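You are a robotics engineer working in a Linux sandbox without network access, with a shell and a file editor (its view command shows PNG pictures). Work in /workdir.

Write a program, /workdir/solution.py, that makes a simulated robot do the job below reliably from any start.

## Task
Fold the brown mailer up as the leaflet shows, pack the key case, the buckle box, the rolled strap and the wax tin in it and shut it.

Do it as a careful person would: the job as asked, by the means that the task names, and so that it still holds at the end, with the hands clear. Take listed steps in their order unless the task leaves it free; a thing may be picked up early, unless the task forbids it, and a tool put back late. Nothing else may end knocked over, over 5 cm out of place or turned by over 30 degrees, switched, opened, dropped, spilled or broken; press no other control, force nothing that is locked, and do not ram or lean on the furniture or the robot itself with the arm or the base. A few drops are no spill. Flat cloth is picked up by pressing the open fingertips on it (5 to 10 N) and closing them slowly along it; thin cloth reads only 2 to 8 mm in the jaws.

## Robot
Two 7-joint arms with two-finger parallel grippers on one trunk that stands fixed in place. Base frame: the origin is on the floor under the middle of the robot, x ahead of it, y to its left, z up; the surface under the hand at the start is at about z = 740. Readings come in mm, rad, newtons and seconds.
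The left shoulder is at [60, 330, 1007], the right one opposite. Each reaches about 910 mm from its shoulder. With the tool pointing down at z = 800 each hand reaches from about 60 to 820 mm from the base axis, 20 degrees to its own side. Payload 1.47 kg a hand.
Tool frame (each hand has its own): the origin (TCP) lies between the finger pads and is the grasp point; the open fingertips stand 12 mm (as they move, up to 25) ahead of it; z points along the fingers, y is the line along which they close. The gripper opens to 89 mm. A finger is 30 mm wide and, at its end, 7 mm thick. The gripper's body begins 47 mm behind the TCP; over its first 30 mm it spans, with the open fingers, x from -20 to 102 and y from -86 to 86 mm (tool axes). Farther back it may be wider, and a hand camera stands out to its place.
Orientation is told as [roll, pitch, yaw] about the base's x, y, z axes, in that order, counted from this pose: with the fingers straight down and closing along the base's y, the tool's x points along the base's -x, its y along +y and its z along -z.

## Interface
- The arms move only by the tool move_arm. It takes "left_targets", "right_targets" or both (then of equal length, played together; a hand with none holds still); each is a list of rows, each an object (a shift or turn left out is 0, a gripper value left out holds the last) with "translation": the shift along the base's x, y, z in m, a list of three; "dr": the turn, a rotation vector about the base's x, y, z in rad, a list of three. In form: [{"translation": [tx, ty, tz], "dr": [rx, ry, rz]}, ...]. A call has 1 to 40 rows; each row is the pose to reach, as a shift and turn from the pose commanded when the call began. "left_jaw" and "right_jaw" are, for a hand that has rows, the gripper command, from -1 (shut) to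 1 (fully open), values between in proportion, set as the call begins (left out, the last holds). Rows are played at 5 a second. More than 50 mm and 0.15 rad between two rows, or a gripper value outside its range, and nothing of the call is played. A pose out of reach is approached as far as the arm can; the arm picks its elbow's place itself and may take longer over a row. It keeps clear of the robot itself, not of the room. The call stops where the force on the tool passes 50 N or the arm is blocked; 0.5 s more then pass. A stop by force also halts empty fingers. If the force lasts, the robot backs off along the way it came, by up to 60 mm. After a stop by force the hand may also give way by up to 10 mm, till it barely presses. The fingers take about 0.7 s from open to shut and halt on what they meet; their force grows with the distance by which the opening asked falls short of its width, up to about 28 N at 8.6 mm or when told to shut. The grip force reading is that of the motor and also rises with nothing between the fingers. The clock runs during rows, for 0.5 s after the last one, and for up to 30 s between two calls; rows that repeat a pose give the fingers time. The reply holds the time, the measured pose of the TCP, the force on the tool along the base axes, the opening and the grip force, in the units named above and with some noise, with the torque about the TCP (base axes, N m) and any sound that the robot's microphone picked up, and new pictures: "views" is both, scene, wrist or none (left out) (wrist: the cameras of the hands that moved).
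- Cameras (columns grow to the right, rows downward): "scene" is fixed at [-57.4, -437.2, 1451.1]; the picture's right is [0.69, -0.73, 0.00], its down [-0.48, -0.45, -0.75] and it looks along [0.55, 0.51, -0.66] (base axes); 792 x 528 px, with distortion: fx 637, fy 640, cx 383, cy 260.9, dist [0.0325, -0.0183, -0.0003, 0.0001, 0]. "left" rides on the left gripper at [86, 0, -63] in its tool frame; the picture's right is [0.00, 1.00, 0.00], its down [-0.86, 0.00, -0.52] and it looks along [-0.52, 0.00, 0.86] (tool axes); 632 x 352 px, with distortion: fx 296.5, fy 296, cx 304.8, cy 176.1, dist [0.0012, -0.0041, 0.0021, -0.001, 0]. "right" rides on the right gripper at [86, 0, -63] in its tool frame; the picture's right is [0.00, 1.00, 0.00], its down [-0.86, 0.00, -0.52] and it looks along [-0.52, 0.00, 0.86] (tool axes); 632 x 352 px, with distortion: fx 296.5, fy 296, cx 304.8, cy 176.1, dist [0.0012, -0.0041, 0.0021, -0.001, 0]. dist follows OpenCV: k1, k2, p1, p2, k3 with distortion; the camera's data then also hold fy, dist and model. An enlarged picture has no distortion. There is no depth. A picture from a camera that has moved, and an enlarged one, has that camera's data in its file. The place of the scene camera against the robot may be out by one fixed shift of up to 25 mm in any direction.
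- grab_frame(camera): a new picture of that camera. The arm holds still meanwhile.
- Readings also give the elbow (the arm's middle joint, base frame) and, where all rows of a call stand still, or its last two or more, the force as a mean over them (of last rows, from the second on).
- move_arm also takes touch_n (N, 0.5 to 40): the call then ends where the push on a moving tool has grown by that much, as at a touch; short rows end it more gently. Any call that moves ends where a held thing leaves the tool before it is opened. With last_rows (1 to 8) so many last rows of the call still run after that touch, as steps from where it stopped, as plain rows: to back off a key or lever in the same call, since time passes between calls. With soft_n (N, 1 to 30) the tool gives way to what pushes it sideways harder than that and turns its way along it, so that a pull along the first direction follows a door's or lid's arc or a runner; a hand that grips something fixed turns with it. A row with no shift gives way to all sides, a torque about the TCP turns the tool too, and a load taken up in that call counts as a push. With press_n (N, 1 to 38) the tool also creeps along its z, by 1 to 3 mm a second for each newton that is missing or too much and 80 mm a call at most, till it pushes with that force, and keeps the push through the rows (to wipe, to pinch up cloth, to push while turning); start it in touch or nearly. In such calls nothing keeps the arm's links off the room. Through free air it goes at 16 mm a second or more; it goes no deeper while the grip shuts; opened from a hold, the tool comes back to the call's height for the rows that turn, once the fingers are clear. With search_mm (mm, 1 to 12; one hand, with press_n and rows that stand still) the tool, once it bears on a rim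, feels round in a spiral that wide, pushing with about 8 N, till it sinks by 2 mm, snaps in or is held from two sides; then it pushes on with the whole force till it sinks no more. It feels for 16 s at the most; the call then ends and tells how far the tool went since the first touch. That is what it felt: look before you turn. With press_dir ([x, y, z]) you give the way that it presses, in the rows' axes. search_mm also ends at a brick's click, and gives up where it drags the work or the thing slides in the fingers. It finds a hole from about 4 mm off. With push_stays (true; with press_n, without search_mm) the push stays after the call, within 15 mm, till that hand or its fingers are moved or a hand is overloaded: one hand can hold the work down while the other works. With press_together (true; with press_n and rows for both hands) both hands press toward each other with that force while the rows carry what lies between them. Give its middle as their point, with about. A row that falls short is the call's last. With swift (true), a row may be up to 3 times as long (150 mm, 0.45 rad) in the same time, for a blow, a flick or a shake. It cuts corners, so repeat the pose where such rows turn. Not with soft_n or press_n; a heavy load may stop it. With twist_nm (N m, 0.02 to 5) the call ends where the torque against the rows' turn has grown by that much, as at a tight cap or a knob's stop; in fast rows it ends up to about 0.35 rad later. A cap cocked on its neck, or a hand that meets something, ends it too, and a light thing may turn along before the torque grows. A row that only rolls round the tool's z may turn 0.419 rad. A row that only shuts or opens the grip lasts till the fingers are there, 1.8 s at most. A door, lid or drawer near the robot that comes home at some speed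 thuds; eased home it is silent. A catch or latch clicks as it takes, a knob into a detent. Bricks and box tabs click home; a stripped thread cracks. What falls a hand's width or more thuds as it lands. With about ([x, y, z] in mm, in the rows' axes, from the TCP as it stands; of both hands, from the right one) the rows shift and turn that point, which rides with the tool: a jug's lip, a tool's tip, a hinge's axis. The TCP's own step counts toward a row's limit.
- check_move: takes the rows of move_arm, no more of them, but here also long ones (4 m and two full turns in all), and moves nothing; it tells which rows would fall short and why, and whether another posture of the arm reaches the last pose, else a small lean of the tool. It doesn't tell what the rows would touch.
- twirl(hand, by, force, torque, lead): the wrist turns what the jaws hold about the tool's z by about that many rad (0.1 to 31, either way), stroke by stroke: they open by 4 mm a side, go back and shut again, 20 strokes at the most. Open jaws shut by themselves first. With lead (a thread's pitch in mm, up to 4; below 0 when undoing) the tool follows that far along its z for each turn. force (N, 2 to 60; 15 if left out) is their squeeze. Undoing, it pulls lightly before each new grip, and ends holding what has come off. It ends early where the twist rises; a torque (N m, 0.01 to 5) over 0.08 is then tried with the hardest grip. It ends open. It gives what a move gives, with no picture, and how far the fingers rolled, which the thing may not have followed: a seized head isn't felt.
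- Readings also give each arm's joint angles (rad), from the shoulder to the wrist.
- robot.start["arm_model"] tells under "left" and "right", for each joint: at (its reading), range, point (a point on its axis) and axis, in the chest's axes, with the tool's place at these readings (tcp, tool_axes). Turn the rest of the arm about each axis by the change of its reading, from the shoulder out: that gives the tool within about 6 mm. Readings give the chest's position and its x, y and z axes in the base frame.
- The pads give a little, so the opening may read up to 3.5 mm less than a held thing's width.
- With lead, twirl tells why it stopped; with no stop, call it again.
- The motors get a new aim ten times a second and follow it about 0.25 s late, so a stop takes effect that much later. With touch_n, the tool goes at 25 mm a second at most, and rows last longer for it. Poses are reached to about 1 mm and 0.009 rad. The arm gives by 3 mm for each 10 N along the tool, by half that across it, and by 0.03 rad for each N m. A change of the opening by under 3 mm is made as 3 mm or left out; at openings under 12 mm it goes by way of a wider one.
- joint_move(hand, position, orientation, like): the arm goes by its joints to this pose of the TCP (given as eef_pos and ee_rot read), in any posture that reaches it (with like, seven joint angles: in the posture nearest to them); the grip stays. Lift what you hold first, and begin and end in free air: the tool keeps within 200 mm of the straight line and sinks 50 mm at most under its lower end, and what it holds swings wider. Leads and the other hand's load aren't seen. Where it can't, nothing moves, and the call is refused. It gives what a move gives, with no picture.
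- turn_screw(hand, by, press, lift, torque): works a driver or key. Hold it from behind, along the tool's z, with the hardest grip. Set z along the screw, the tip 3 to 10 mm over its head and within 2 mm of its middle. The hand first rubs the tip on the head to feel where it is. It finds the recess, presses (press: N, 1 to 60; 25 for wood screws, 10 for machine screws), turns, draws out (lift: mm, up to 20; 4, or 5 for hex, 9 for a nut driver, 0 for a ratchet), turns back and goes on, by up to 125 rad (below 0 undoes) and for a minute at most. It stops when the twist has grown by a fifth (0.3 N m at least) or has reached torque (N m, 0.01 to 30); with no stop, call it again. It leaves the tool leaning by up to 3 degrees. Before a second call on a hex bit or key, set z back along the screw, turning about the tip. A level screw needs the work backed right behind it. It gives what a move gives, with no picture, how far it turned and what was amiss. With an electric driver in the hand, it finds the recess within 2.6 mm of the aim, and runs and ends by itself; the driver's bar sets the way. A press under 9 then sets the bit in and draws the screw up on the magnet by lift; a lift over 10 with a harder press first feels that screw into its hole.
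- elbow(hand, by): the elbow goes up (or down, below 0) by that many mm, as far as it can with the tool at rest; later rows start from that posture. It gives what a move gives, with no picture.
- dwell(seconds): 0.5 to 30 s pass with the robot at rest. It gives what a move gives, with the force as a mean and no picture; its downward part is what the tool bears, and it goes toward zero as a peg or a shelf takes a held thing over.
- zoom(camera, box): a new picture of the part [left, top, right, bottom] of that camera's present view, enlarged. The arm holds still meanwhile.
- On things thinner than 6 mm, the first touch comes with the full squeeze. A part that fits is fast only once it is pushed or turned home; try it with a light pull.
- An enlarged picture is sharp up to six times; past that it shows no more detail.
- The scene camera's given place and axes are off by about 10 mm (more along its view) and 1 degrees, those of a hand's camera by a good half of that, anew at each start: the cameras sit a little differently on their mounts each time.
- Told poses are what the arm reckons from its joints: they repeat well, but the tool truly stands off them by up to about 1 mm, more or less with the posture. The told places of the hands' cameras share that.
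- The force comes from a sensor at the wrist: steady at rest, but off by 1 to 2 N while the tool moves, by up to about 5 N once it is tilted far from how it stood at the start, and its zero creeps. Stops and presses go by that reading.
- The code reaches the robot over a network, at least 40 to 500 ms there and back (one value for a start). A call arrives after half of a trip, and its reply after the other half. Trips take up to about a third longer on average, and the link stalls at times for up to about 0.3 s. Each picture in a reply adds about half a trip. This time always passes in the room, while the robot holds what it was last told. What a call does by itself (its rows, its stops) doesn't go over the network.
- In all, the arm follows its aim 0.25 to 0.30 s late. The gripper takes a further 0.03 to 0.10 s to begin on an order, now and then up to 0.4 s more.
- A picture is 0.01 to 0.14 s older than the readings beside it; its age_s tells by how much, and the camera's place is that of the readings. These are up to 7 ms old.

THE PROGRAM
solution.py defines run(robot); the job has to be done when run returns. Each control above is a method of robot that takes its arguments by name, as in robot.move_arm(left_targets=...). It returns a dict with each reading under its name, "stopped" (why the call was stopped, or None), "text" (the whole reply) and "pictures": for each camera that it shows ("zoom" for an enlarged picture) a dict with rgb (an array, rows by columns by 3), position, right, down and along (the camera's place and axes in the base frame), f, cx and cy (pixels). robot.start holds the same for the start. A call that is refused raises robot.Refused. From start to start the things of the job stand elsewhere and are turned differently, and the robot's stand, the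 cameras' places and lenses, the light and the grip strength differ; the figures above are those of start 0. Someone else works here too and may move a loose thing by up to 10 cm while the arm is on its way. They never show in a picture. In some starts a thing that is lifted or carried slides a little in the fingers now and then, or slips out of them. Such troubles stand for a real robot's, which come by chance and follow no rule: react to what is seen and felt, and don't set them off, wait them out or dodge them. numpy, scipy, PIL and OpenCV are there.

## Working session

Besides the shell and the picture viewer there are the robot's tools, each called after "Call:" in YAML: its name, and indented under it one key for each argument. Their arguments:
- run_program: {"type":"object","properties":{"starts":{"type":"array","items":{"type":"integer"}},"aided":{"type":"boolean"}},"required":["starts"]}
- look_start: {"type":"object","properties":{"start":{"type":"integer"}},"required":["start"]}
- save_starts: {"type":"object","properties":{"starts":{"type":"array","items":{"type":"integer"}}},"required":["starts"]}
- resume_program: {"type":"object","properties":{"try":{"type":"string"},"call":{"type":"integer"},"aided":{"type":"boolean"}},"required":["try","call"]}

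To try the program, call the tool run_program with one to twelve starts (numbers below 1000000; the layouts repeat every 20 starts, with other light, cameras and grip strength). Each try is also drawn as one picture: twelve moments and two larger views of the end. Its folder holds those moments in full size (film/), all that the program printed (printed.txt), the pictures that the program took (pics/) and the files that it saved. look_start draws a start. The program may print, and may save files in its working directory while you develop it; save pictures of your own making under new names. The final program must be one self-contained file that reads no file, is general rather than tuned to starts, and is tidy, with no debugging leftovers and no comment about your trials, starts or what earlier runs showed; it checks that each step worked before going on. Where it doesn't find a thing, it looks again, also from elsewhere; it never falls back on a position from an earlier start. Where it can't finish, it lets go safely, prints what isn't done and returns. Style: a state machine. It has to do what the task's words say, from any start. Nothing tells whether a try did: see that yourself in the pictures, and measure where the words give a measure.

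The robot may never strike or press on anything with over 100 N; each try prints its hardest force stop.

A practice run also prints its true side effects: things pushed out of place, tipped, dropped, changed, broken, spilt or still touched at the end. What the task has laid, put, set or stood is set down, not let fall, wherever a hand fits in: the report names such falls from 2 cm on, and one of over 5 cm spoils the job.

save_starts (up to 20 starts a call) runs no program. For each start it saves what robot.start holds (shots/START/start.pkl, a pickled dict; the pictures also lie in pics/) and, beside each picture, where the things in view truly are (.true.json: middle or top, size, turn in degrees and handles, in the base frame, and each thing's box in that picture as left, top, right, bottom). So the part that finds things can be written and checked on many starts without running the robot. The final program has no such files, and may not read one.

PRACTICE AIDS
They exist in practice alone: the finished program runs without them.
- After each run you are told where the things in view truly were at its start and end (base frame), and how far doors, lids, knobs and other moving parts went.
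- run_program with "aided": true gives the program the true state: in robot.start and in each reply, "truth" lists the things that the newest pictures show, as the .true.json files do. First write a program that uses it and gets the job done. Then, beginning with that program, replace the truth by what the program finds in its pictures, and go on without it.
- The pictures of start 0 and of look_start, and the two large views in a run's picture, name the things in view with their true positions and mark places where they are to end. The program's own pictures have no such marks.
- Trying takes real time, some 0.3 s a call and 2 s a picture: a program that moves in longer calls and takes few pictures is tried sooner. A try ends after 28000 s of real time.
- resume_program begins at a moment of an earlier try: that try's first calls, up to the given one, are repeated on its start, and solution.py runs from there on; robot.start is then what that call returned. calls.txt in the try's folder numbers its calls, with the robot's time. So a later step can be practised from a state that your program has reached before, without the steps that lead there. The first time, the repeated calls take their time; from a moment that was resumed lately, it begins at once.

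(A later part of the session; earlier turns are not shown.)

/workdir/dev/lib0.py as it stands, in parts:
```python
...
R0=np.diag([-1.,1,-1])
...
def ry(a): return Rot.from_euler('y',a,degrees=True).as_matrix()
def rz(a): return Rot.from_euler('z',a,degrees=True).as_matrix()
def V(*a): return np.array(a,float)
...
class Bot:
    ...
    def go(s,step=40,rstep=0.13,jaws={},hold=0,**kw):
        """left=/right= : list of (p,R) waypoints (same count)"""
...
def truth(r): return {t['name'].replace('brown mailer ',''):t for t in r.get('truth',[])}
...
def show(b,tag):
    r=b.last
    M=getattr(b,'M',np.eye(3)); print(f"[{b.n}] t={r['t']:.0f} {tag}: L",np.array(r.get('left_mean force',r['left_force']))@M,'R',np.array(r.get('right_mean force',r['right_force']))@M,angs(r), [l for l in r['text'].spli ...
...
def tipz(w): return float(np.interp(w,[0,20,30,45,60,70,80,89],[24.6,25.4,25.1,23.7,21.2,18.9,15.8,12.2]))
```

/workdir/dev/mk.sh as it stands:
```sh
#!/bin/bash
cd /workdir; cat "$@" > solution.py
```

View /workdir/start0/pics/000_scene.png

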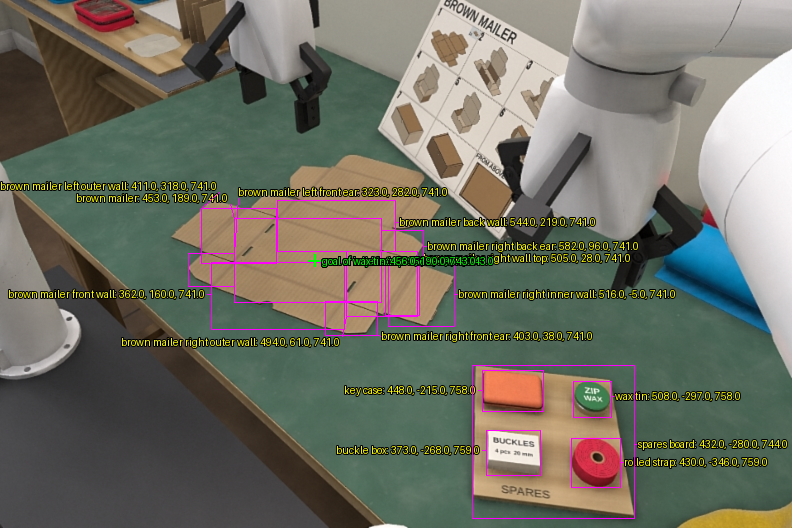

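```bash
cd /workdir; ls runs/002_start2 runs/002_start2/pics runs/003_start4 runs/018_start2 pics; cat runs/018_start2/printed.txt | cut -c1-250 | tail -60; cat runs/018_start2/calls.txt | cut -c1-200
```

```text
pics:
grip.png
leaf.png
m0.png
m1.png
m2.png
m3.png
ortho.png

runs/002_start2:
blank.png
calls.txt
film
film.png
leaf_a.png
leaf_all.png
leaf_b.png
leaf_c.png
leaf_d.png
pics
printed.txt
solution.py

runs/002_start2/pics:
000_left.json
000_left.png
000_right.json
000_right.png
000_scene.json
000_scene.png
001_zoom.json
001_zoom.png
002_zoom.json
002_zoom.png
003_zoom.json
003_zoom.png
004_zoom.json
004_zoom.png
005_zoom.json
005_zoom.png
006_zoom.json
006_zoom.png
007_left.json
007_left.png
007_scene.json
007_scene.png

runs/003_start4:
calls.txt
film
film.png
pics
printed.txt
solution.py
top0.pkl
top0.png
top1.pkl
top1.png
top2.pkl
top2.png
top3.pkl
top3.png
top4.pkl
top4.png
z00.pkl
z00.png
z01.pkl
z01.png
z02.pkl
z02.png
z10.pkl
z10.png
z11.pkl
z11.png
z12.pkl
z12.png

runs/018_start2:
calls.txt
film
film.png
pics
printed.txt
solution.py
z.pkl
z.png
[2] t=10 pre: L [-0.2  0.2 -0.5] R [-0.2  0.2  0.1] [426.0, 134.0, 741.0] yaw -71.0 tilt 0 | FW=0 BW=-0 RFE=-0 ROW=0 RBE=0 LOW=0 RWT=0 LFE=-0 LBE=0 LID=0 []
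[3] t=13 hold: L [ 1.3  0.8 16.6] R [-0.1  0.1  0. ] [426.0, 134.0, 741.0] yaw -71.0 tilt 0 | FW=0 BW=0 RFE=0 ROW=0 RBE=0 LOW=0 RWT=-0 LFE=0 LBE=0 LID=-0 []
4 --down [-1.  -1.8  5.6] FW 0.0 tan -5.60 rad 1.03 [426.0, 134.0, 741.0] 0 [-130.5  -27.5    0.2] [ 1.2  0.8 17.1]
5 in [-13.7  -2.   11. ] FW 0.0 tan -11.00 rad 13.71 [427.0, 134.0, 741.0] 0 [-124.1  -26.1   -0.4] [ 2.2  0.4 16.1]
6 4 [-9.5  0.3  0. ] FW 1.8 tan 0.30 rad 9.50 [428.0, 135.0, 741.0] 0 [-123.2  -26.4    1.8] [ 3.   0.4 16.2]
7 12 [-9.9 -0.2 -0.7] FW 8.2 tan 2.14 rad 9.70 [431.0, 136.0, 741.0] 0 [-119.1  -26.9    9. ] [ 3.9  0.5 15.4]
8 20 [-11.7  -0.4  -1.4] FW 15.7 tan 4.54 rad 10.83 [433.0, 136.0, 741.0] 0 [-115.4  -27.1   17. ] [ 5.3 -0.  14.7]
9 28 [-10.8   0.   -0.1] FW 24.2 tan 4.53 rad 9.80 [433.0, 136.0, 741.0] 0 [-112.1  -26.8   25.7] [ 5.4  0.  14.5]
10 36 [-11.4  -0.9   2.2] FW 33.4 tan 4.43 rad 10.75 [433.0, 136.0, 741.0] 0 [-107.1  -27.    34.4] [ 5.6  0.1 14.4]
11 44 [-11.2  -0.7   1.5] FW 40.0 tan 6.06 rad 9.52 [433.0, 136.0, 741.0] 0 [-102.8  -26.8   40.4] [ 5.7 -0.1 14.8]
t: 30.2
left_eef_pos: [443.3, 122.7, 771.0]
left_ee_rot: [0.01, -0.421, -2.81]
left_force: [5.4, 1.8, 14.8]
left_mean force: [5.48, 1.87, 14.77]
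left_moment: [0.0, -0.09, 0.01]
left_gripper_width: 0.0
left_finger_force: 21.8
left_joint angles: [0.408, 0.435, -0.038, 2.063, 0.349, 0.998, 0.463]
left_elbow: [218.0, 264.1, 1251.2]
right_eef_pos: [364.7, 85.0, 803.0]
right_ee_rot: [-0.049, 0.004, 1.915]
right_force: [-10.1, -3.9, 1.7]
right_mean force: [-10.37, -4.26, 1.48]
right_moment: [-0.21, 0.4, 0.14]
right_gripper_width: 61.6
right_finger_force: 4.3
right_joint angles: [0.724, 0.372, 0.227, 2.091, -0.183, 0.658, 2.306]
right_elbow: [167.9, -219.0, 1261.1]
right joints allow a turn about the tool's z of: [1.571, -5.934]
chest position: [-0.4, -0.1, 1007.0]
chest axes: [[1.0, 0.0, 0.0003], [0.0, 1.0, 0.0001], [-0.0003, -0.0001, 1.0]]
12 off [ 0.2  0.1 -0. ] FW 15.9 tan -0.03 rad -0.19 [432.0, 136.0, 741.0] 0 [-128.5  -27.3   44.9] [ 5.   0.1 15.2]
13 5 s [ 0.2  0.1 -0. ] FW 15.9 tan -0.03 rad -0.24 [432.0, 136.0, 741.0] 0 [-128.6  -27.3   45. ] [ 4.7  0.2 15.2]
1 7.6 s move_arm
2 10.3 s move_arm
3 13.1 s move_arm
4 14.8 s move_arm
5 17.4 s move_arm
6 19.3 s move_arm
7 21.5 s move_arm
8 23.7 s move_arm
9 25.8 s move_arm
10 28.0 s move_arm
11 30.2 s move_arm
12 33.9 s move_arm
13 39.6 s dwell
14 39.9 s zoom
```

View /workdir/runs/018_start2/film.png

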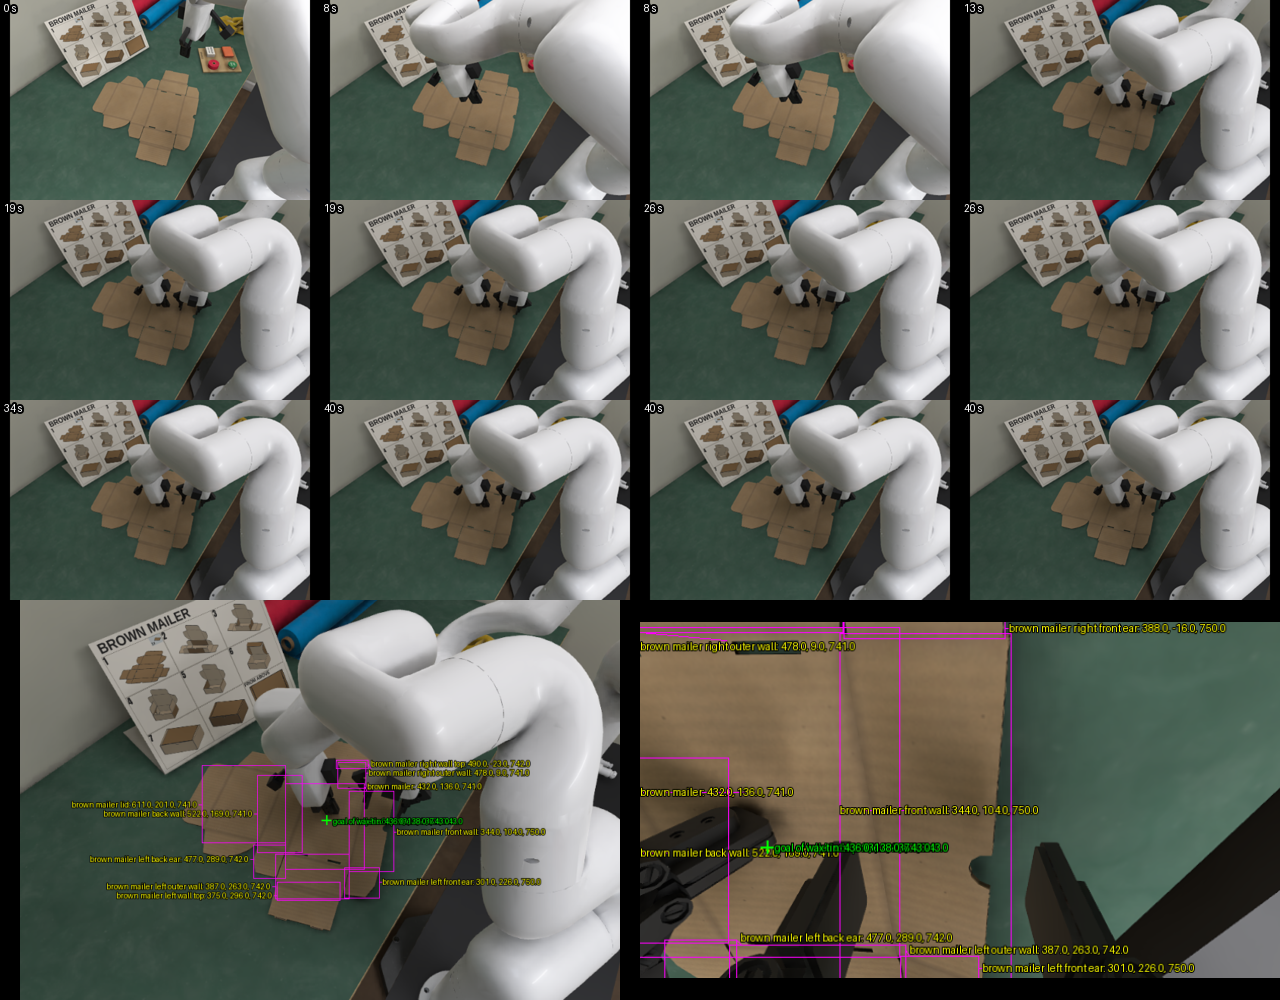

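View /workdir/pics/leaf.png

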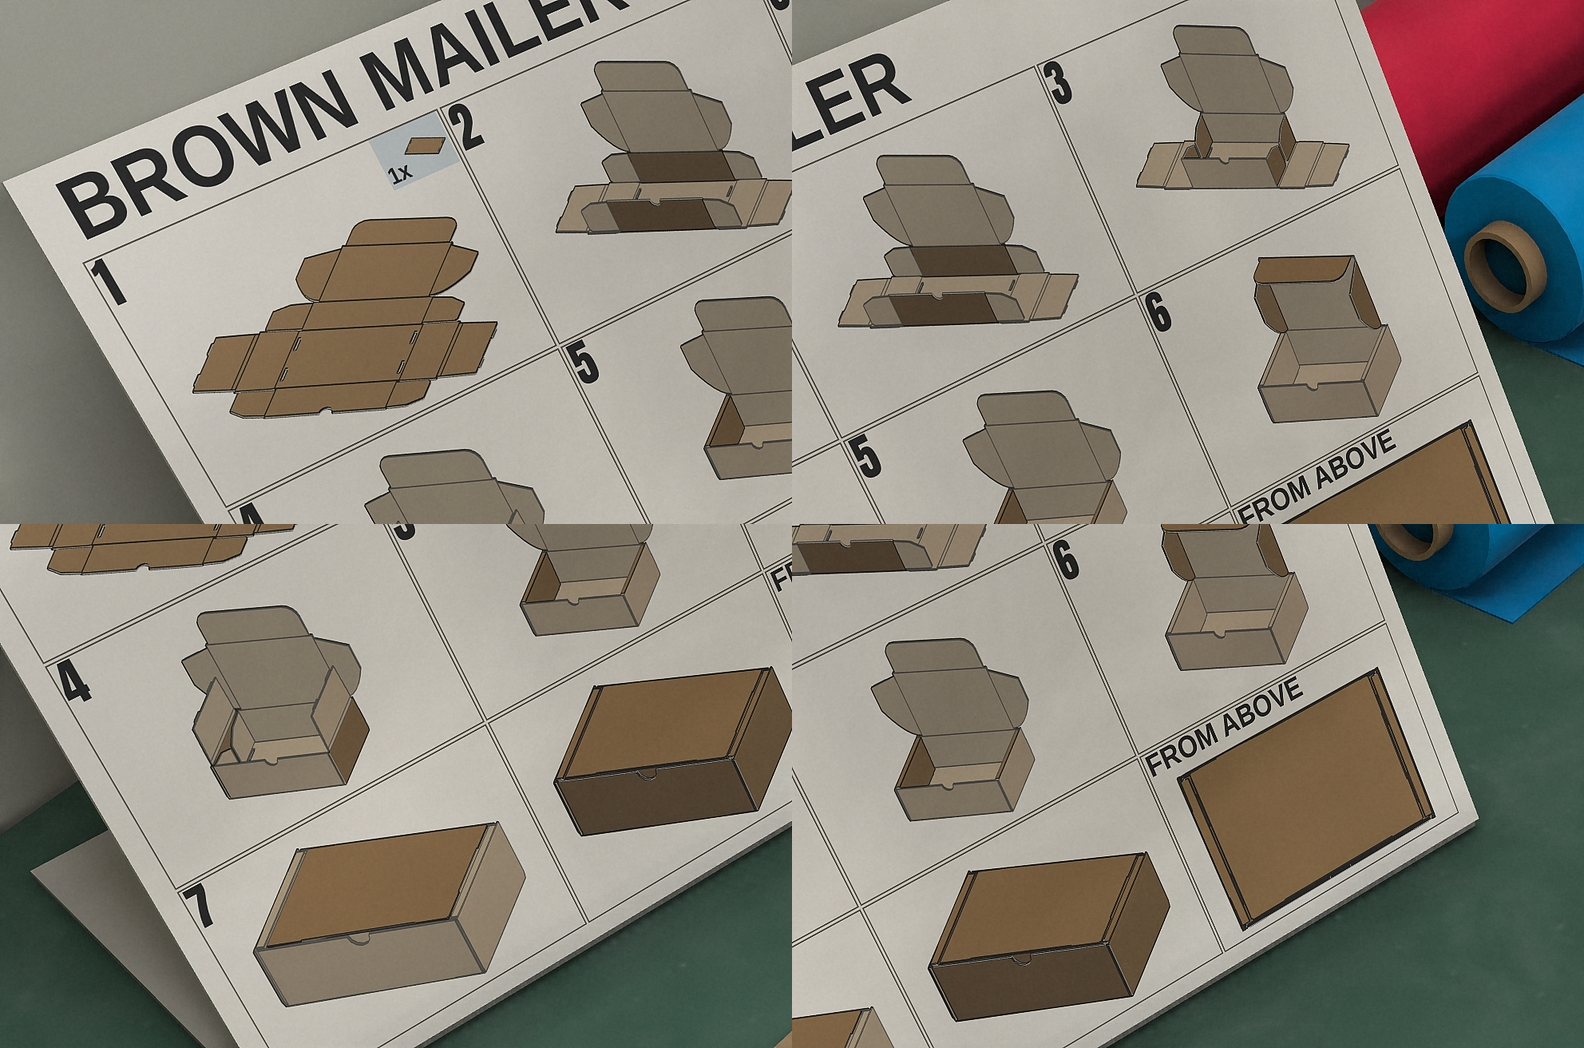

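View /workdir/pics/grip.png

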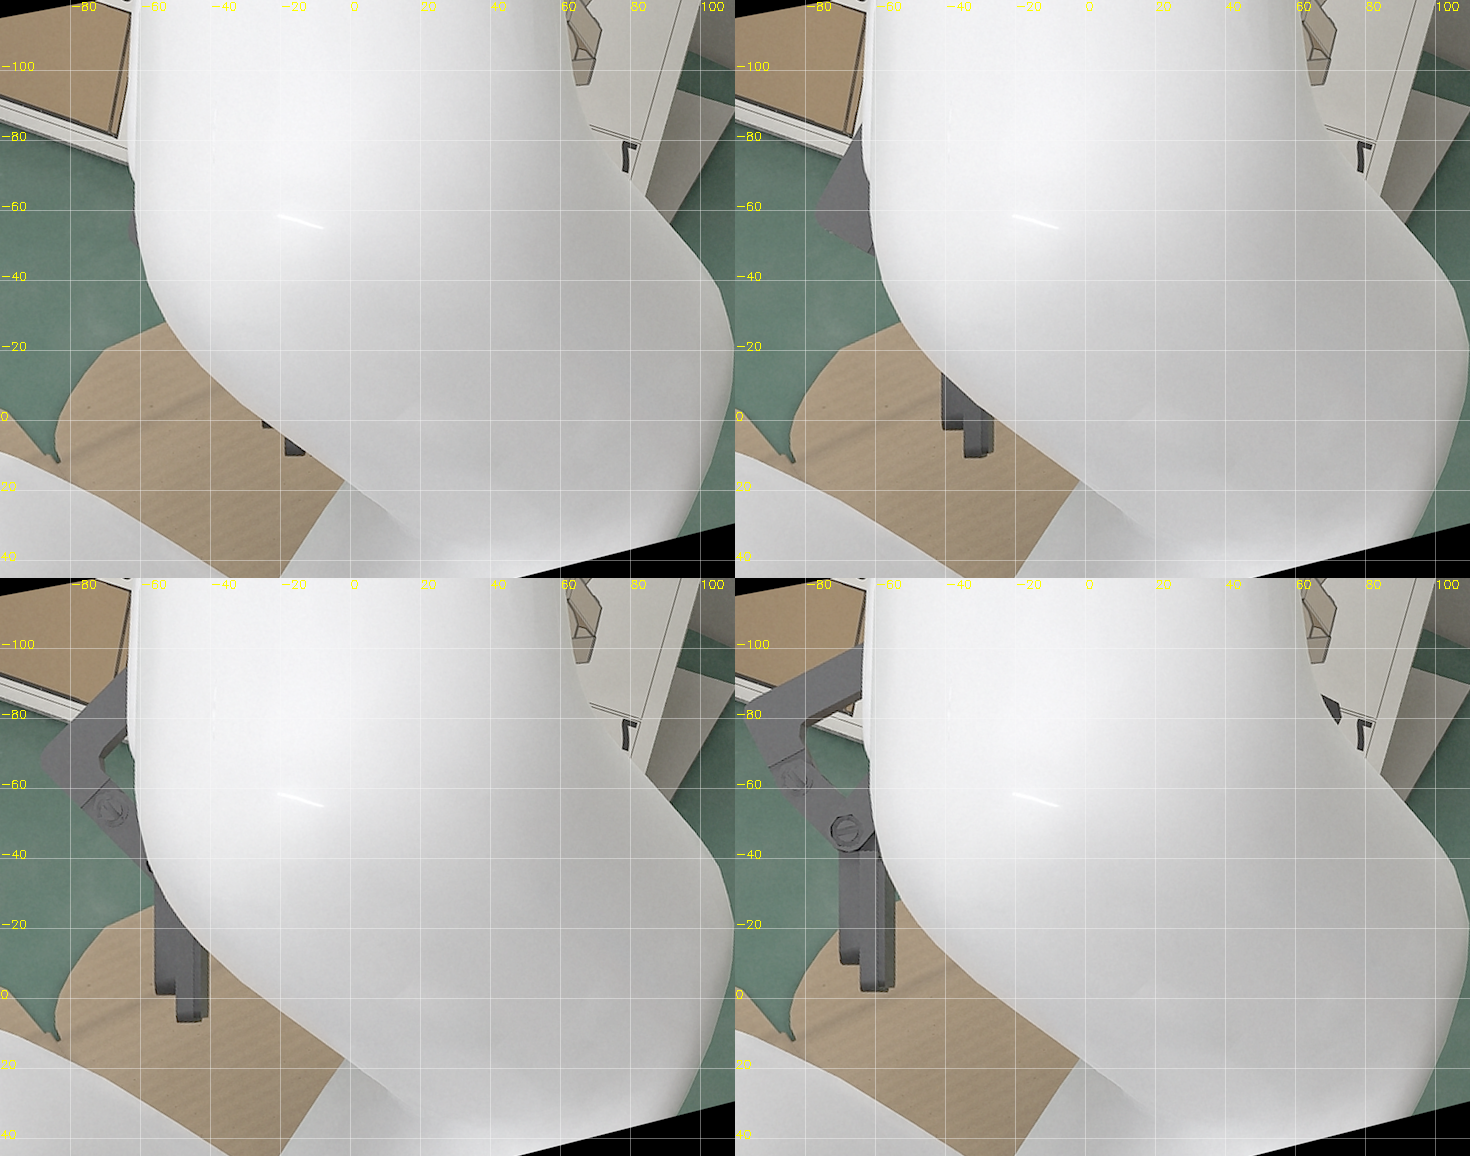

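View /workdir/pics/ortho.png

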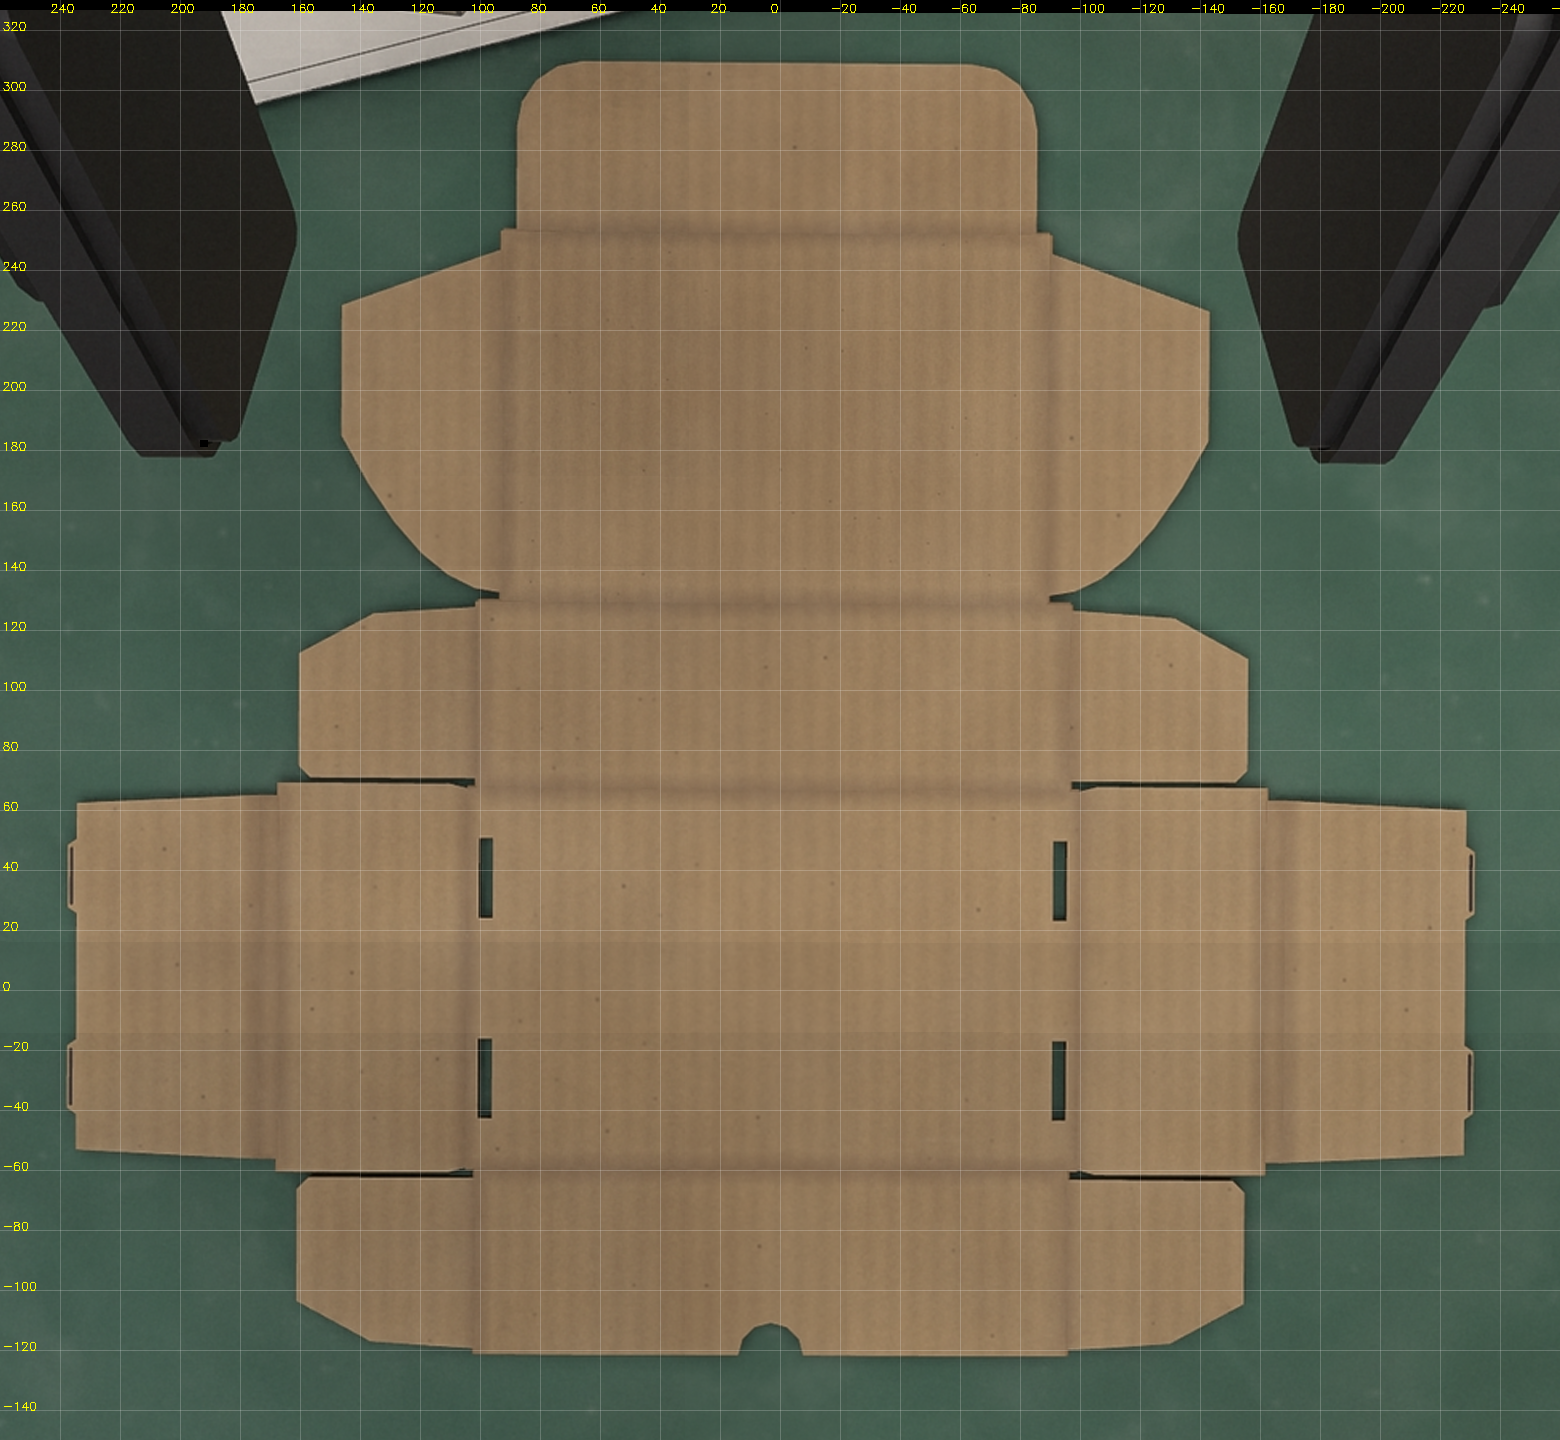

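```bash
cd /workdir; cat > dev/t4.py <<'EOF'
def run(robot):
    b=Bot(robot); T=truth(robot.start)
    c=V(*T['brown mailer']['centre'][:2],740); M=b.M=rz(T['brown mailer']['yaw']+90)
    def P(tip,R,off=(0,0,24.6)): R=M@R; return (c+M@V(*tip)-R@V(*off),R)
    show(b,'start')
    Y=-40
    def arc(a,r,n=0,w=3):
        R=ry(a-90)@rz(90)@R0
        ca,sa=np.cos(np.radians(a)),np.sin(np.radians(a))
        return P((-64-r*ca+n*sa,Y,1.5+r*sa+n*ca),R,(0,0,tipz(w)))
    def sh(tag):
        r=b.last; t=truth(r); f=np.array(r.get('right_mean force',r['right_force']))@M; m=np.array(r['right_moment'])@M
        print(b.n,'t=%.0f'%r['t'],tag,f,np.round(m*100),'w',r['right_gripper_width'],'FW',t['front wall']['now'],t['brown mailer']['centre'],t['brown mailer']['yaw'],t['brown mailer']['tilt'])
    pr,Rr=b.cmd['right']
    b.go(right=(pr+M@V(-20,0,20),Rr),jaws={'right':24})
    b.go(right=arc(42,90,-10,24)); sh('pre')
    b.go(right=[arc(42,70,-20,24),arc(42,52,-13,24),arc(42,45,0,24),arc(42,35,0,24)],step=6,hold=1); sh('under')
    b.go(right=arc(42,35),jaws={'right':0},hold=4); sh('pinch')
    pl,Rl=b.cmd['left']
    b.go(left=[(pl+V(0,0,30),Rl),(pl+V(0,250,200),Rl)]); sh('left off')
    a0=42
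    for a1 in (70,90,110,130,150):
        b.go(right=[arc(a,35) for a in np.linspace(a0,a1,int(abs(a1-a0)/6)+2)[1:]],hold=2); sh('at %d'%a1)
        a0=a1-20
        b.go(right=[arc(a,35) for a in np.linspace(a1,a0,4)[1:]],hold=2); sh('  back %d'%a0)
        b.go(right=arc(a0,45,0,60),jaws={'right':60},hold=4); sh('  open')
        b.last=robot.dwell(seconds=2); b.n+=1; sh('  2 s')
        t=truth(b.last); a0=t['front wall']['now']
        c=V(*t['brown mailer']['centre'][:2],740); M=b.M=rz(t['brown mailer']['yaw']+90)
        b.go(right=arc(a0,35),jaws={'right':30},hold=1)
        b.go(right=arc(a0,35),jaws={'right':0},hold=3); sh('  pinch')
EOF
dev/mk.sh dev/lib0.py dev/t4.py
```

```text
(no output)
```

Call:
resume_program:
  try: "018_start2"
  call: 13
  aided: true

```text
start 2: the program ran to its end; ended at 119 s after 35 calls; force stops 7, the hardest at 58 N; side effects: none; picture: runs/019_start2/film.png
truly, at the start (base frame, mm): brown mailer middle [426.0, 134.0, 741.0], turned -71.0 degrees; key case middle [360.0, -353.0, 758.0], turned 126.0 degrees; brown mailer inside top [430.0, 136.0, 743.0], turned -71.0 degrees; buckle box middle [435.0, -300.0, 759.0], turned 126.0 degrees; rolled strap middle [378.0, -222.0, 759.0], turned 126.0 degrees; wax tin middle [300.0, -272.0, 758.0], turned 126.0 degrees; brown mailer front wall middle [336.0, 103.0, 741.0], turned to 0.0 degrees (shut 90.0, open 0.0); brown mailer right front ear middle [380.0, -18.0, 741.0], turned to -0.0 degrees (shut 90.0, open 0.0); brown mailer right outer wall middle [471.0, 7.0, 741.0], turned to 0.0 degrees (shut 90.0, open 0.0); spares board middle [376.0, -288.0, 744.0], turned 126.0 degrees; brown mailer right wall top middle [483.0, -26.0, 741.0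], turned to 0.0 degrees (shut 90.0, open 0.0); brown mailer back wall middle [516.0, 166.0, 741.0], turned to -0.0 degrees (shut 90.0, open 0.0); brown mailer right inner wall middle [494.0, -58.0, 741.0], turned to 0.0 degrees (shut 90.0, open 0.0); brown mailer right back ear middle [558.0, 44.0, 741.0], turned to 0.0 degrees (shut 90.0, open 0.0); brown mailer left front ear middle [295.0, 224.0, 741.0], turned to -0.0 degrees (shut 90.0, open 0.0); brown mailer left outer wall middle [381.0, 262.0, 741.0], turned to 0.0 degrees (shut 90.0, open 0.0)
truly, at the end (base frame, mm): brown mailer middle [529.0, 183.0, 742.0], turned -65.0 degrees; brown mailer inside top [533.0, 185.0, 743.0], turned -65.0 degrees; buckle box middle [435.0, -300.0, 759.0], turned 126.0 degrees; rolled strap middle [378.0, -222.0, 759.0], turned 126.0 degrees; wax tin middle [300.0, -272.0, 758.0], turned 126.0 degrees; brown mailer front wall middle [443.0, 144.0, 749.0], turned to 14.0 degrees (shut 90.0, open 0.0); brown mailer right front ear middle [498.0, 27.0, 749.0], turned to 0.0 degrees (shut 90.0, open 0.0); brown mailer right outer wall middle [586.0, 61.0, 742.0], turned to 0.1 degrees (shut 90.0, open 0.0); brown mailer left front ear middle [390.0, 261.0, 749.0], turned to 0.0 degrees (shut 90.0, open 0.0); brown mailer right wall top middle [600.0, 29.0, 742.0], turned to -0.0 degrees (shut 90.0, open 0.0); brown mailer right inner wall middle [615.0, -2.0, 742.0], turned to -0.0 degrees (shut 90.0, open 0.0); brown mailer left outer wall middle [472.0, 306.0, 742.0], turned to 0.0 degrees (shut 90.0, open 0.0); brown mailer back wall middle [616.0, 223.0, 742.0], turned to -0.3 degrees (shut 90.0, open 0.0); brown mailer left inner wall middle [443.0, 369.0, 742.0],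 turned to -0.0 degrees (shut 90.0, open 0.0); brown mailer left wall top middle [458.0, 337.0, 742.0], turned to -0.0 degrees (shut 90.0, open 0.0); brown mailer right back ear middle [669.0, 106.0, 742.0], turned to 0.5 degrees (shut 90.0, open 0.0)
truly, parts that move: brown mailer front wall turns from 90 (shut) to 0 (open) degrees: 0 at the start, 0 to 61.3 on the way, 14 at the end; brown mailer right front ear turns from 90 (shut) to 0 (open) degrees: -0 at the start, -0 to -0 on the way, 0 at the end; brown mailer right outer wall turns from 90 (shut) to 0 (open) degrees: 0 at the start, 0 to 0.3 on the way, 0.1 at the end; brown mailer right wall top turns from 90 (shut) to 0 (open) degrees: 0 at the start, 0 to 0 on the way, -0 at the end; brown mailer back wall turns from 90 (shut) to 0 (open) degrees: -0 at the start, -1.7 to 1.1 on the way, -0.3 at the end; brown mailer right inner wall turns from 90 (shut) to 0 (open) degrees: 0 at the start, 0 to 0 on the way, -0 at the end; brown mailer right back ear turns from 90 (shut) to 0 (open) degrees: 0 at the start, 0 to 0.5 on the way, 0.5 at the end; brown mailer left front ear turns from 90 (shut) to 0 (open) degrees: -0 at the start, -0 to -0 on the way, 0 at the end
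 [-4.  3.  0.] w 59.8 FW 31.2 [523.0, 174.0, 742.0] -68.0 0
21 t=86   2 s [0.2 0.2 0.2] [-4.  4.  0.] w 59.8 FW 31.2 [523.0, 174.0, 742.0] -68.0 0
23 t=91   pinch [-0.2 -0.3  0.9] [3. 2. 1.] w 0.0 FW 11.5 [536.0, 188.0, 742.0] -64.0 0
  !! 24 right hand out of reach, approached as far as the arm can: row 15 (row 15: the arm is stretched; short by 7.0 mm and 0.105 rad)
24 t=95 at 130 [-0.   0.2  0. ] [-3.  0.  1.] w 0.0 FW 14.9 [537.0, 189.0, 742.0] -64.0 0
  !! 25 right hand out of reach, approached as far as the arm can: row 1 (row 1: the arm is stretched; short by 7.0 mm and 0.087 rad)
25 t=96   back 110 [-0.2  0.4  0.4] [-5. -4.  1.] w 0.0 FW 14.9 [537.0, 189.0, 742.0] -64.0 0
26 t=98   open [0.  0.3 0. ] [-3.  0.  1.] w 60.5 FW 14.9 [537.0, 189.0, 742.0] -64.0 0
27 t=100   2 s [-0.   0.2  0.3] [-4. -3.  1.] w 60.5 FW 14.9 [537.0, 189.0, 742.0] -64.0 0
STOP 28 stopped in row 14 (right hand): the force on the tool passed its limit at 52 N (the readings are from after the stop); the commanded pose is now the measured one
STOP 29 stopped in row 3 (right hand): the force on the tool passed its limit at 50 N (the readings are from after the stop); the commanded pose is now the measured one
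29 t=105   pinch [ 1.1 -0.1  1.2] [ 6. -1.  0.] w 0.0 FW 14.4 [534.0, 187.0, 742.0] -65.0 0
  !! 30 right hand out of reach, approached as far as the arm can: row 17 (row 17: the arm is stretched; short by 8.0 mm and 0.122 rad)
30 t=109 at 150 [-0.1  0.2 -0.4] [-4. -1.  1.] w 0.0 FW 14.4 [533.0, 187.0, 742.0] -65.0 0
  !! 31 right hand out of reach, approached as far as the arm can: row 1 (row 1: the arm is stretched; short by 7.0 mm and 0.122 rad)
31 t=110   back 130 [-0.3  0.5  0.1] [-8. -4.  2.] w 0.0 FW 14.4 [533.0, 187.0, 742.0] -65.0 0
  !! 32 right hand out of reach, approached as far as the arm can: row 1 (row 1: the arm is stretched; short by 8.0 mm and 0.122 rad)
32 t=112   open [-0.2  0.4  0. ] [-7. -3.  2.] w 60.1 FW 14.4 [533.0, 187.0, 742.0] -65.0 0
33 t=114   2 s [-0.3  0.5  0.1] [-9. -5.  2.] w 60.1 FW 14.4 [533.0, 187.0, 742.0] -65.0 0
STOP 34 stopped in row 14 (right hand): the force on the tool passed its limit at 58 N (the readings are from after the stop); the commanded pose is now the measured one
STOP 35 stopped in row 2 (right hand): the force on the tool passed its limit at 50 N (the readings are from after the stop); the commanded pose is now the measured one
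35 t=119   pinch [0.5 0.1 0. ] [ 4. -1.  0.] w 4.0 FW 14.0 [529.0, 183.0, 742.0] -65.0 0
```

```bash
cd /workdir; cut -c1-220 runs/019_start2/printed.txt | head -40
```

```text
[0] t=40 start: L [ 4.8  0.1 15.3] R [ 0.2  0.1 -0. ] [432.0, 136.0, 741.0] yaw -70.0 tilt 0 | FW=16 BW=0 RFE=0 ROW=0 RBE=0 LOW=0 RWT=-0 LFE=0 LBE=0 LID=-0 []
2 t=44 pre [ 0.4  0.2 -0.4] [ 1.  1. -1.] w 24.1 FW 15.9 [432.0, 136.0, 741.0] -70.0 0
3 t=48 under [-13.4  -2.    3.6] [-0. 37. 13.] w 25.2 FW 10.6 [449.0, 144.0, 741.0] -69.0 0
4 t=50 pinch [ 0.3  0.2 -0.3] [ 2. -1. -1.] w 0.0 FW 17.0 [452.0, 146.0, 741.0] -69.0 0
5 t=52 left off [ 0.4  0.2 -0.3] [ 1. -0. -2.] w 0.0 FW 17.0 [451.0, 145.0, 742.0] -69.0 0
6 t=54 at 70 [-0.1  0.2 -0.4] [-1. -1. -1.] w 0.0 FW 17.0 [451.0, 145.0, 742.0] -69.0 0
7 t=56   back 50 [0.2 0.2 0.5] [ 0.  4. -2.] w 0.0 FW 17.0 [451.0, 145.0, 742.0] -69.0 0
8 t=58   open [ 0.3 -0.1 -0.1] [2. 2. 0.] w 60.1 FW 15.6 [450.0, 145.0, 742.0] -69.0 0
9 t=61   2 s [ 0.4 -0.1 -0.2] [2. 2. 0.] w 60.1 FW 15.6 [450.0, 145.0, 742.0] -69.0 0
  !! 10 right hand out of reach, approached as far as the arm can: row 4 (row 4: the arm would meet the robot's body; short by 3.0 mm and 0.052 rad)
STOP 10 stopped in row 5 (right hand): the force on the tool passed its limit at 50 N (the readings are from after the stop); the commanded pose is now the measured one
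  !! 11 right hand out of reach, approached as far as the arm can: row 2 (row 2: the arm would meet the robot's body; short by 5.0 mm and 0.07 rad)
11 t=63   pinch [-3.  -0.2 10.9] [-1. 57. 23.] w 3.2 FW 22.5 [460.0, 148.0, 742.0] -69.0 0
12 t=67 at 90 [-1.6  0.4  3.8] [ -7. -30.   1.] w 10.1 FW 40.6 [491.0, 160.0, 741.0] -69.0 0
13 t=69   back 70 [0.5 0.1 1.3] [ -4. -19.  -3.] w 6.8 FW 33.3 [485.0, 157.0, 742.0] -69.0 0
14 t=71   open [0.1 0.3 0.1] [-4.  0. -2.] w 60.1 FW 18.7 [491.0, 159.0, 741.0] -69.0 0
15 t=73   2 s [0.1 0.3 0. ] [-2.  2. -2.] w 60.1 FW 18.7 [491.0, 159.0, 741.0] -69.0 0
  !! 16 right hand out of reach, approached as far as the arm can: row 7 (row 7: the arm would meet the robot's body; short by 4.0 mm and 0.07 rad)
STOP 16 stopped in row 7 (right hand): the force on the tool passed its limit at 50 N (the readings are from after the stop); the commanded pose is now the measured one
  !! 17 right hand out of reach, approached as far as the arm can: row 2 (row 2: the arm would meet the robot's body; short by 3.0 mm and 0.052 rad)
17 t=77   pinch [-7.9 -1.5 22.2] [  7. 147.  20.] w 2.9 FW 21.2 [493.0, 161.0, 745.0] -69.0 2
STOP 18 stopped in row 4 (right hand): the force on the tool passed its limit at 50 N (the readings are from after the stop); the commanded pose is now the measured one
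18 t=78 at 110 [1.  0.7 2.7] [ -6. -22.   4.] w 3.2 FW 25.5 [498.0, 161.0, 742.0] -69.0 0
19 t=82   back 90 [1.7 0.7 6.4] [-16. -45.  -1.] w 10.8 FW 61.3 [516.0, 172.0, 741.0] -69.0 0
20 t=84   open [0.1 0.2 0.1] [-4.  3.  0.] w 59.8 FW 31.2 [523.0, 174.0, 742.0] -68.0 0
21 t=86   2 s [0.2 0.2 0.2] [-4.  4.  0.] w 59.8 FW 31.2 [523.0, 174.0, 742.0] -68.0 0
23 t=91   pinch [-0.2 -0.3  0.9] [3. 2. 1.] w 0.0 FW 11.5 [536.0, 188.0, 742.0] -64.0 0
  !! 24 right hand out of reach, approached as far as the arm can: row 15 (row 15: the arm is stretched; short by 7.0 mm and 0.105 rad)
24 t=95 at 130 [-0.   0.2  0. ] [-3.  0.  1.] w 0.0 FW 14.9 [537.0, 189.0, 742.0] -64.0 0
  !! 25 right hand out of reach, approached as far as the arm can: row 1 (row 1: the arm is stretched; short by 7.0 mm and 0.087 rad)
25 t=96   back 110 [-0.2  0.4  0.4] [-5. -4.  1.] w 0.0 FW 14.9 [537.0, 189.0, 742.0] -64.0 0
26 t=98   open [0.  0.3 0. ] [-3.  0.  1.] w 60.5 FW 14.9 [537.0, 189.0, 742.0] -64.0 0
27 t=100   2 s [-0.   0.2  0.3] [-4. -3.  1.] w 60.5 FW 14.9 [537.0, 189.0, 742.0] -64.0 0
STOP 28 stopped in row 14 (right hand): the force on the tool passed its limit at 52 N (the readings are from after the stop); the commanded pose is now the measured one
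STOP 29 stopped in row 3 (right hand): the force on the tool passed its limit at 50 N (the readings are from after the stop); the commanded pose is now the measured one
29 t=105   pinch [ 1.1 -0.1  1.2] [ 6. -1.  0.] w 0.0 FW 14.4 [534.0, 187.0, 742.0] -65.0 0
  !! 30 right hand out of reach, approached as far as the arm can: row 17 (row 17: the arm is stretched; short by 8.0 mm and 0.122 rad)
30 t=109 at 150 [-0.1  0.2 -0.4] [-4. -1.  1.] w 0.0 FW 14.4 [533.0, 187.0, 742.0] -65.0 0
  !! 31 right hand out of reach, approached as far as the arm can: row 1 (row 1: the arm is stretched; short by 7.0 mm and 0.122 rad)
31 t=110   back 130 [-0.3  0.5  0.1] [-8. -4.  2.] w 0.0 FW 14.4 [533.0, 187.0, 742.0] -65.0 0
```

View /workdir/runs/019_start2/film.png

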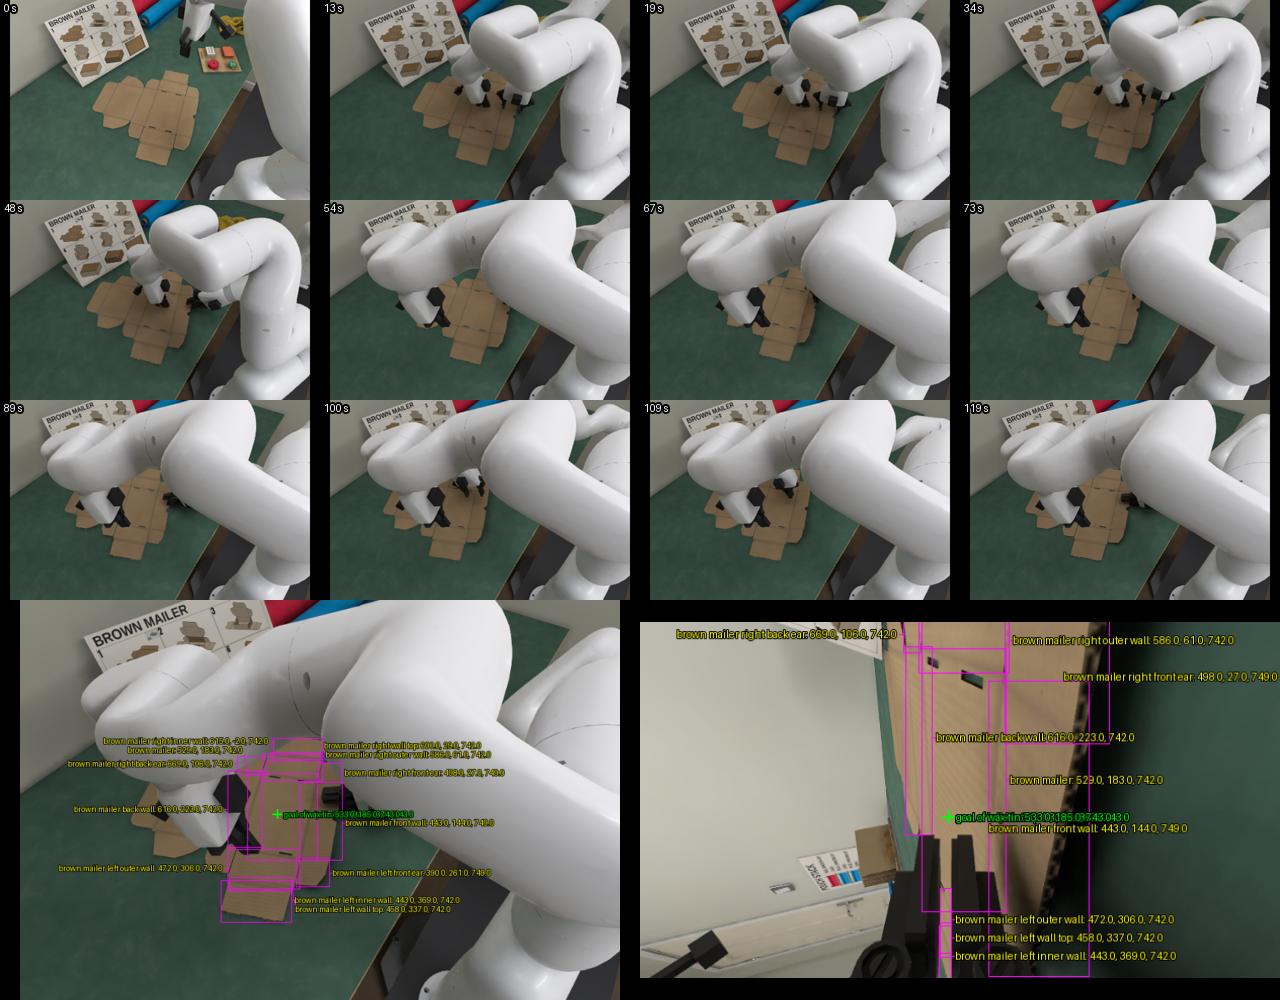

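```bash
cd /workdir; cat > dev/t4.py <<'EOF'
def run(robot):
    b=Bot(robot); T=truth(robot.start)
    c=V(*T['brown mailer']['centre'][:2],740); M=b.M=rz(T['brown mailer']['yaw']+90)
    def P(tip,R,off=(0,0,24.6)): R=M@R; return (c+M@V(*tip)-R@V(*off),R)
    show(b,'start')
    Y=-40
    def arc(a,r,n=0,w=3):
        R=ry(a-90)@rz(90)@R0
        ca,sa=np.cos(np.radians(a)),np.sin(np.radians(a))
        return P((-64-r*ca+n*sa,Y,1.5+r*sa+n*ca),R,(0,0,tipz(w)))
    def low(X,Z,a,w): return P((X,Y,Z),ry(a-90)@rz(90)@R0,(0,w/2,tipz(w)))
    def sh(tag):
        r=b.last; t=truth(r); f=np.array(r.get('right_mean force',r['right_force']))@M; m=np.array(r['right_moment'])@M
        print(b.n,'t=%.0f'%r['t'],tag,f,np.round(m*100),'w',r['right_gripper_width'],'FW',t['front wall']['now'],t['brown mailer']['centre'],t['brown mailer']['yaw'],t['brown mailer']['tilt'])
    pr,Rr=b.cmd['right']
    b.go(right=(pr+M@V(-20,0,20),Rr),jaws={'right':30})
    b.go(right=low(-140,30,45,30)); sh('pre')
    b.go(right=[low(-130,9,45,30),low(-116,9,45,30),low(-102,24,45,30),low(-92,26,45,30)],step=5,hold=1); sh('under')
    b.go(right=arc(45,38),jaws={'right':0},step=4,hold=4); sh('pinch')
    pl,Rl=b.cmd['left']
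    b.go(left=[(pl+V(0,0,30),Rl),(pl+V(0,250,200),Rl)]); sh('left off')
    a0=45
    for a1 in (70,90,110,130,145):
        b.go(right=[arc(a,38) for a in np.linspace(a0,a1,int(abs(a1-a0)/6)+2)[1:]],hold=2); sh('at %d'%a1)
        if b.last['right_gripper_width']<0.5: return
        if a1==70: a0=70; continue
        a0=a1-25
        b.go(right=[arc(a,38) for a in np.linspace(a1,a0,5)[1:]],hold=2); sh('  back %d'%a0)
        b.go(right=arc(a0,38,0,60),jaws={'right':60},hold=4); sh('  open')
        b.last=robot.dwell(seconds=2); b.n+=1; sh('  2 s')
        t=truth(b.last); a0=max(45,t['front wall']['now'])
        c=V(*t['brown mailer']['centre'][:2],740); M=b.M=rz(t['brown mailer']['yaw']+90)
        b.go(right=arc(a0,38),jaws={'right':30},hold=1)
        b.go(right=arc(a0,38),jaws={'right':0},hold=3); sh('  pinch')
EOF
dev/mk.sh dev/lib0.py dev/t4.py
```

```text
(no output)
```

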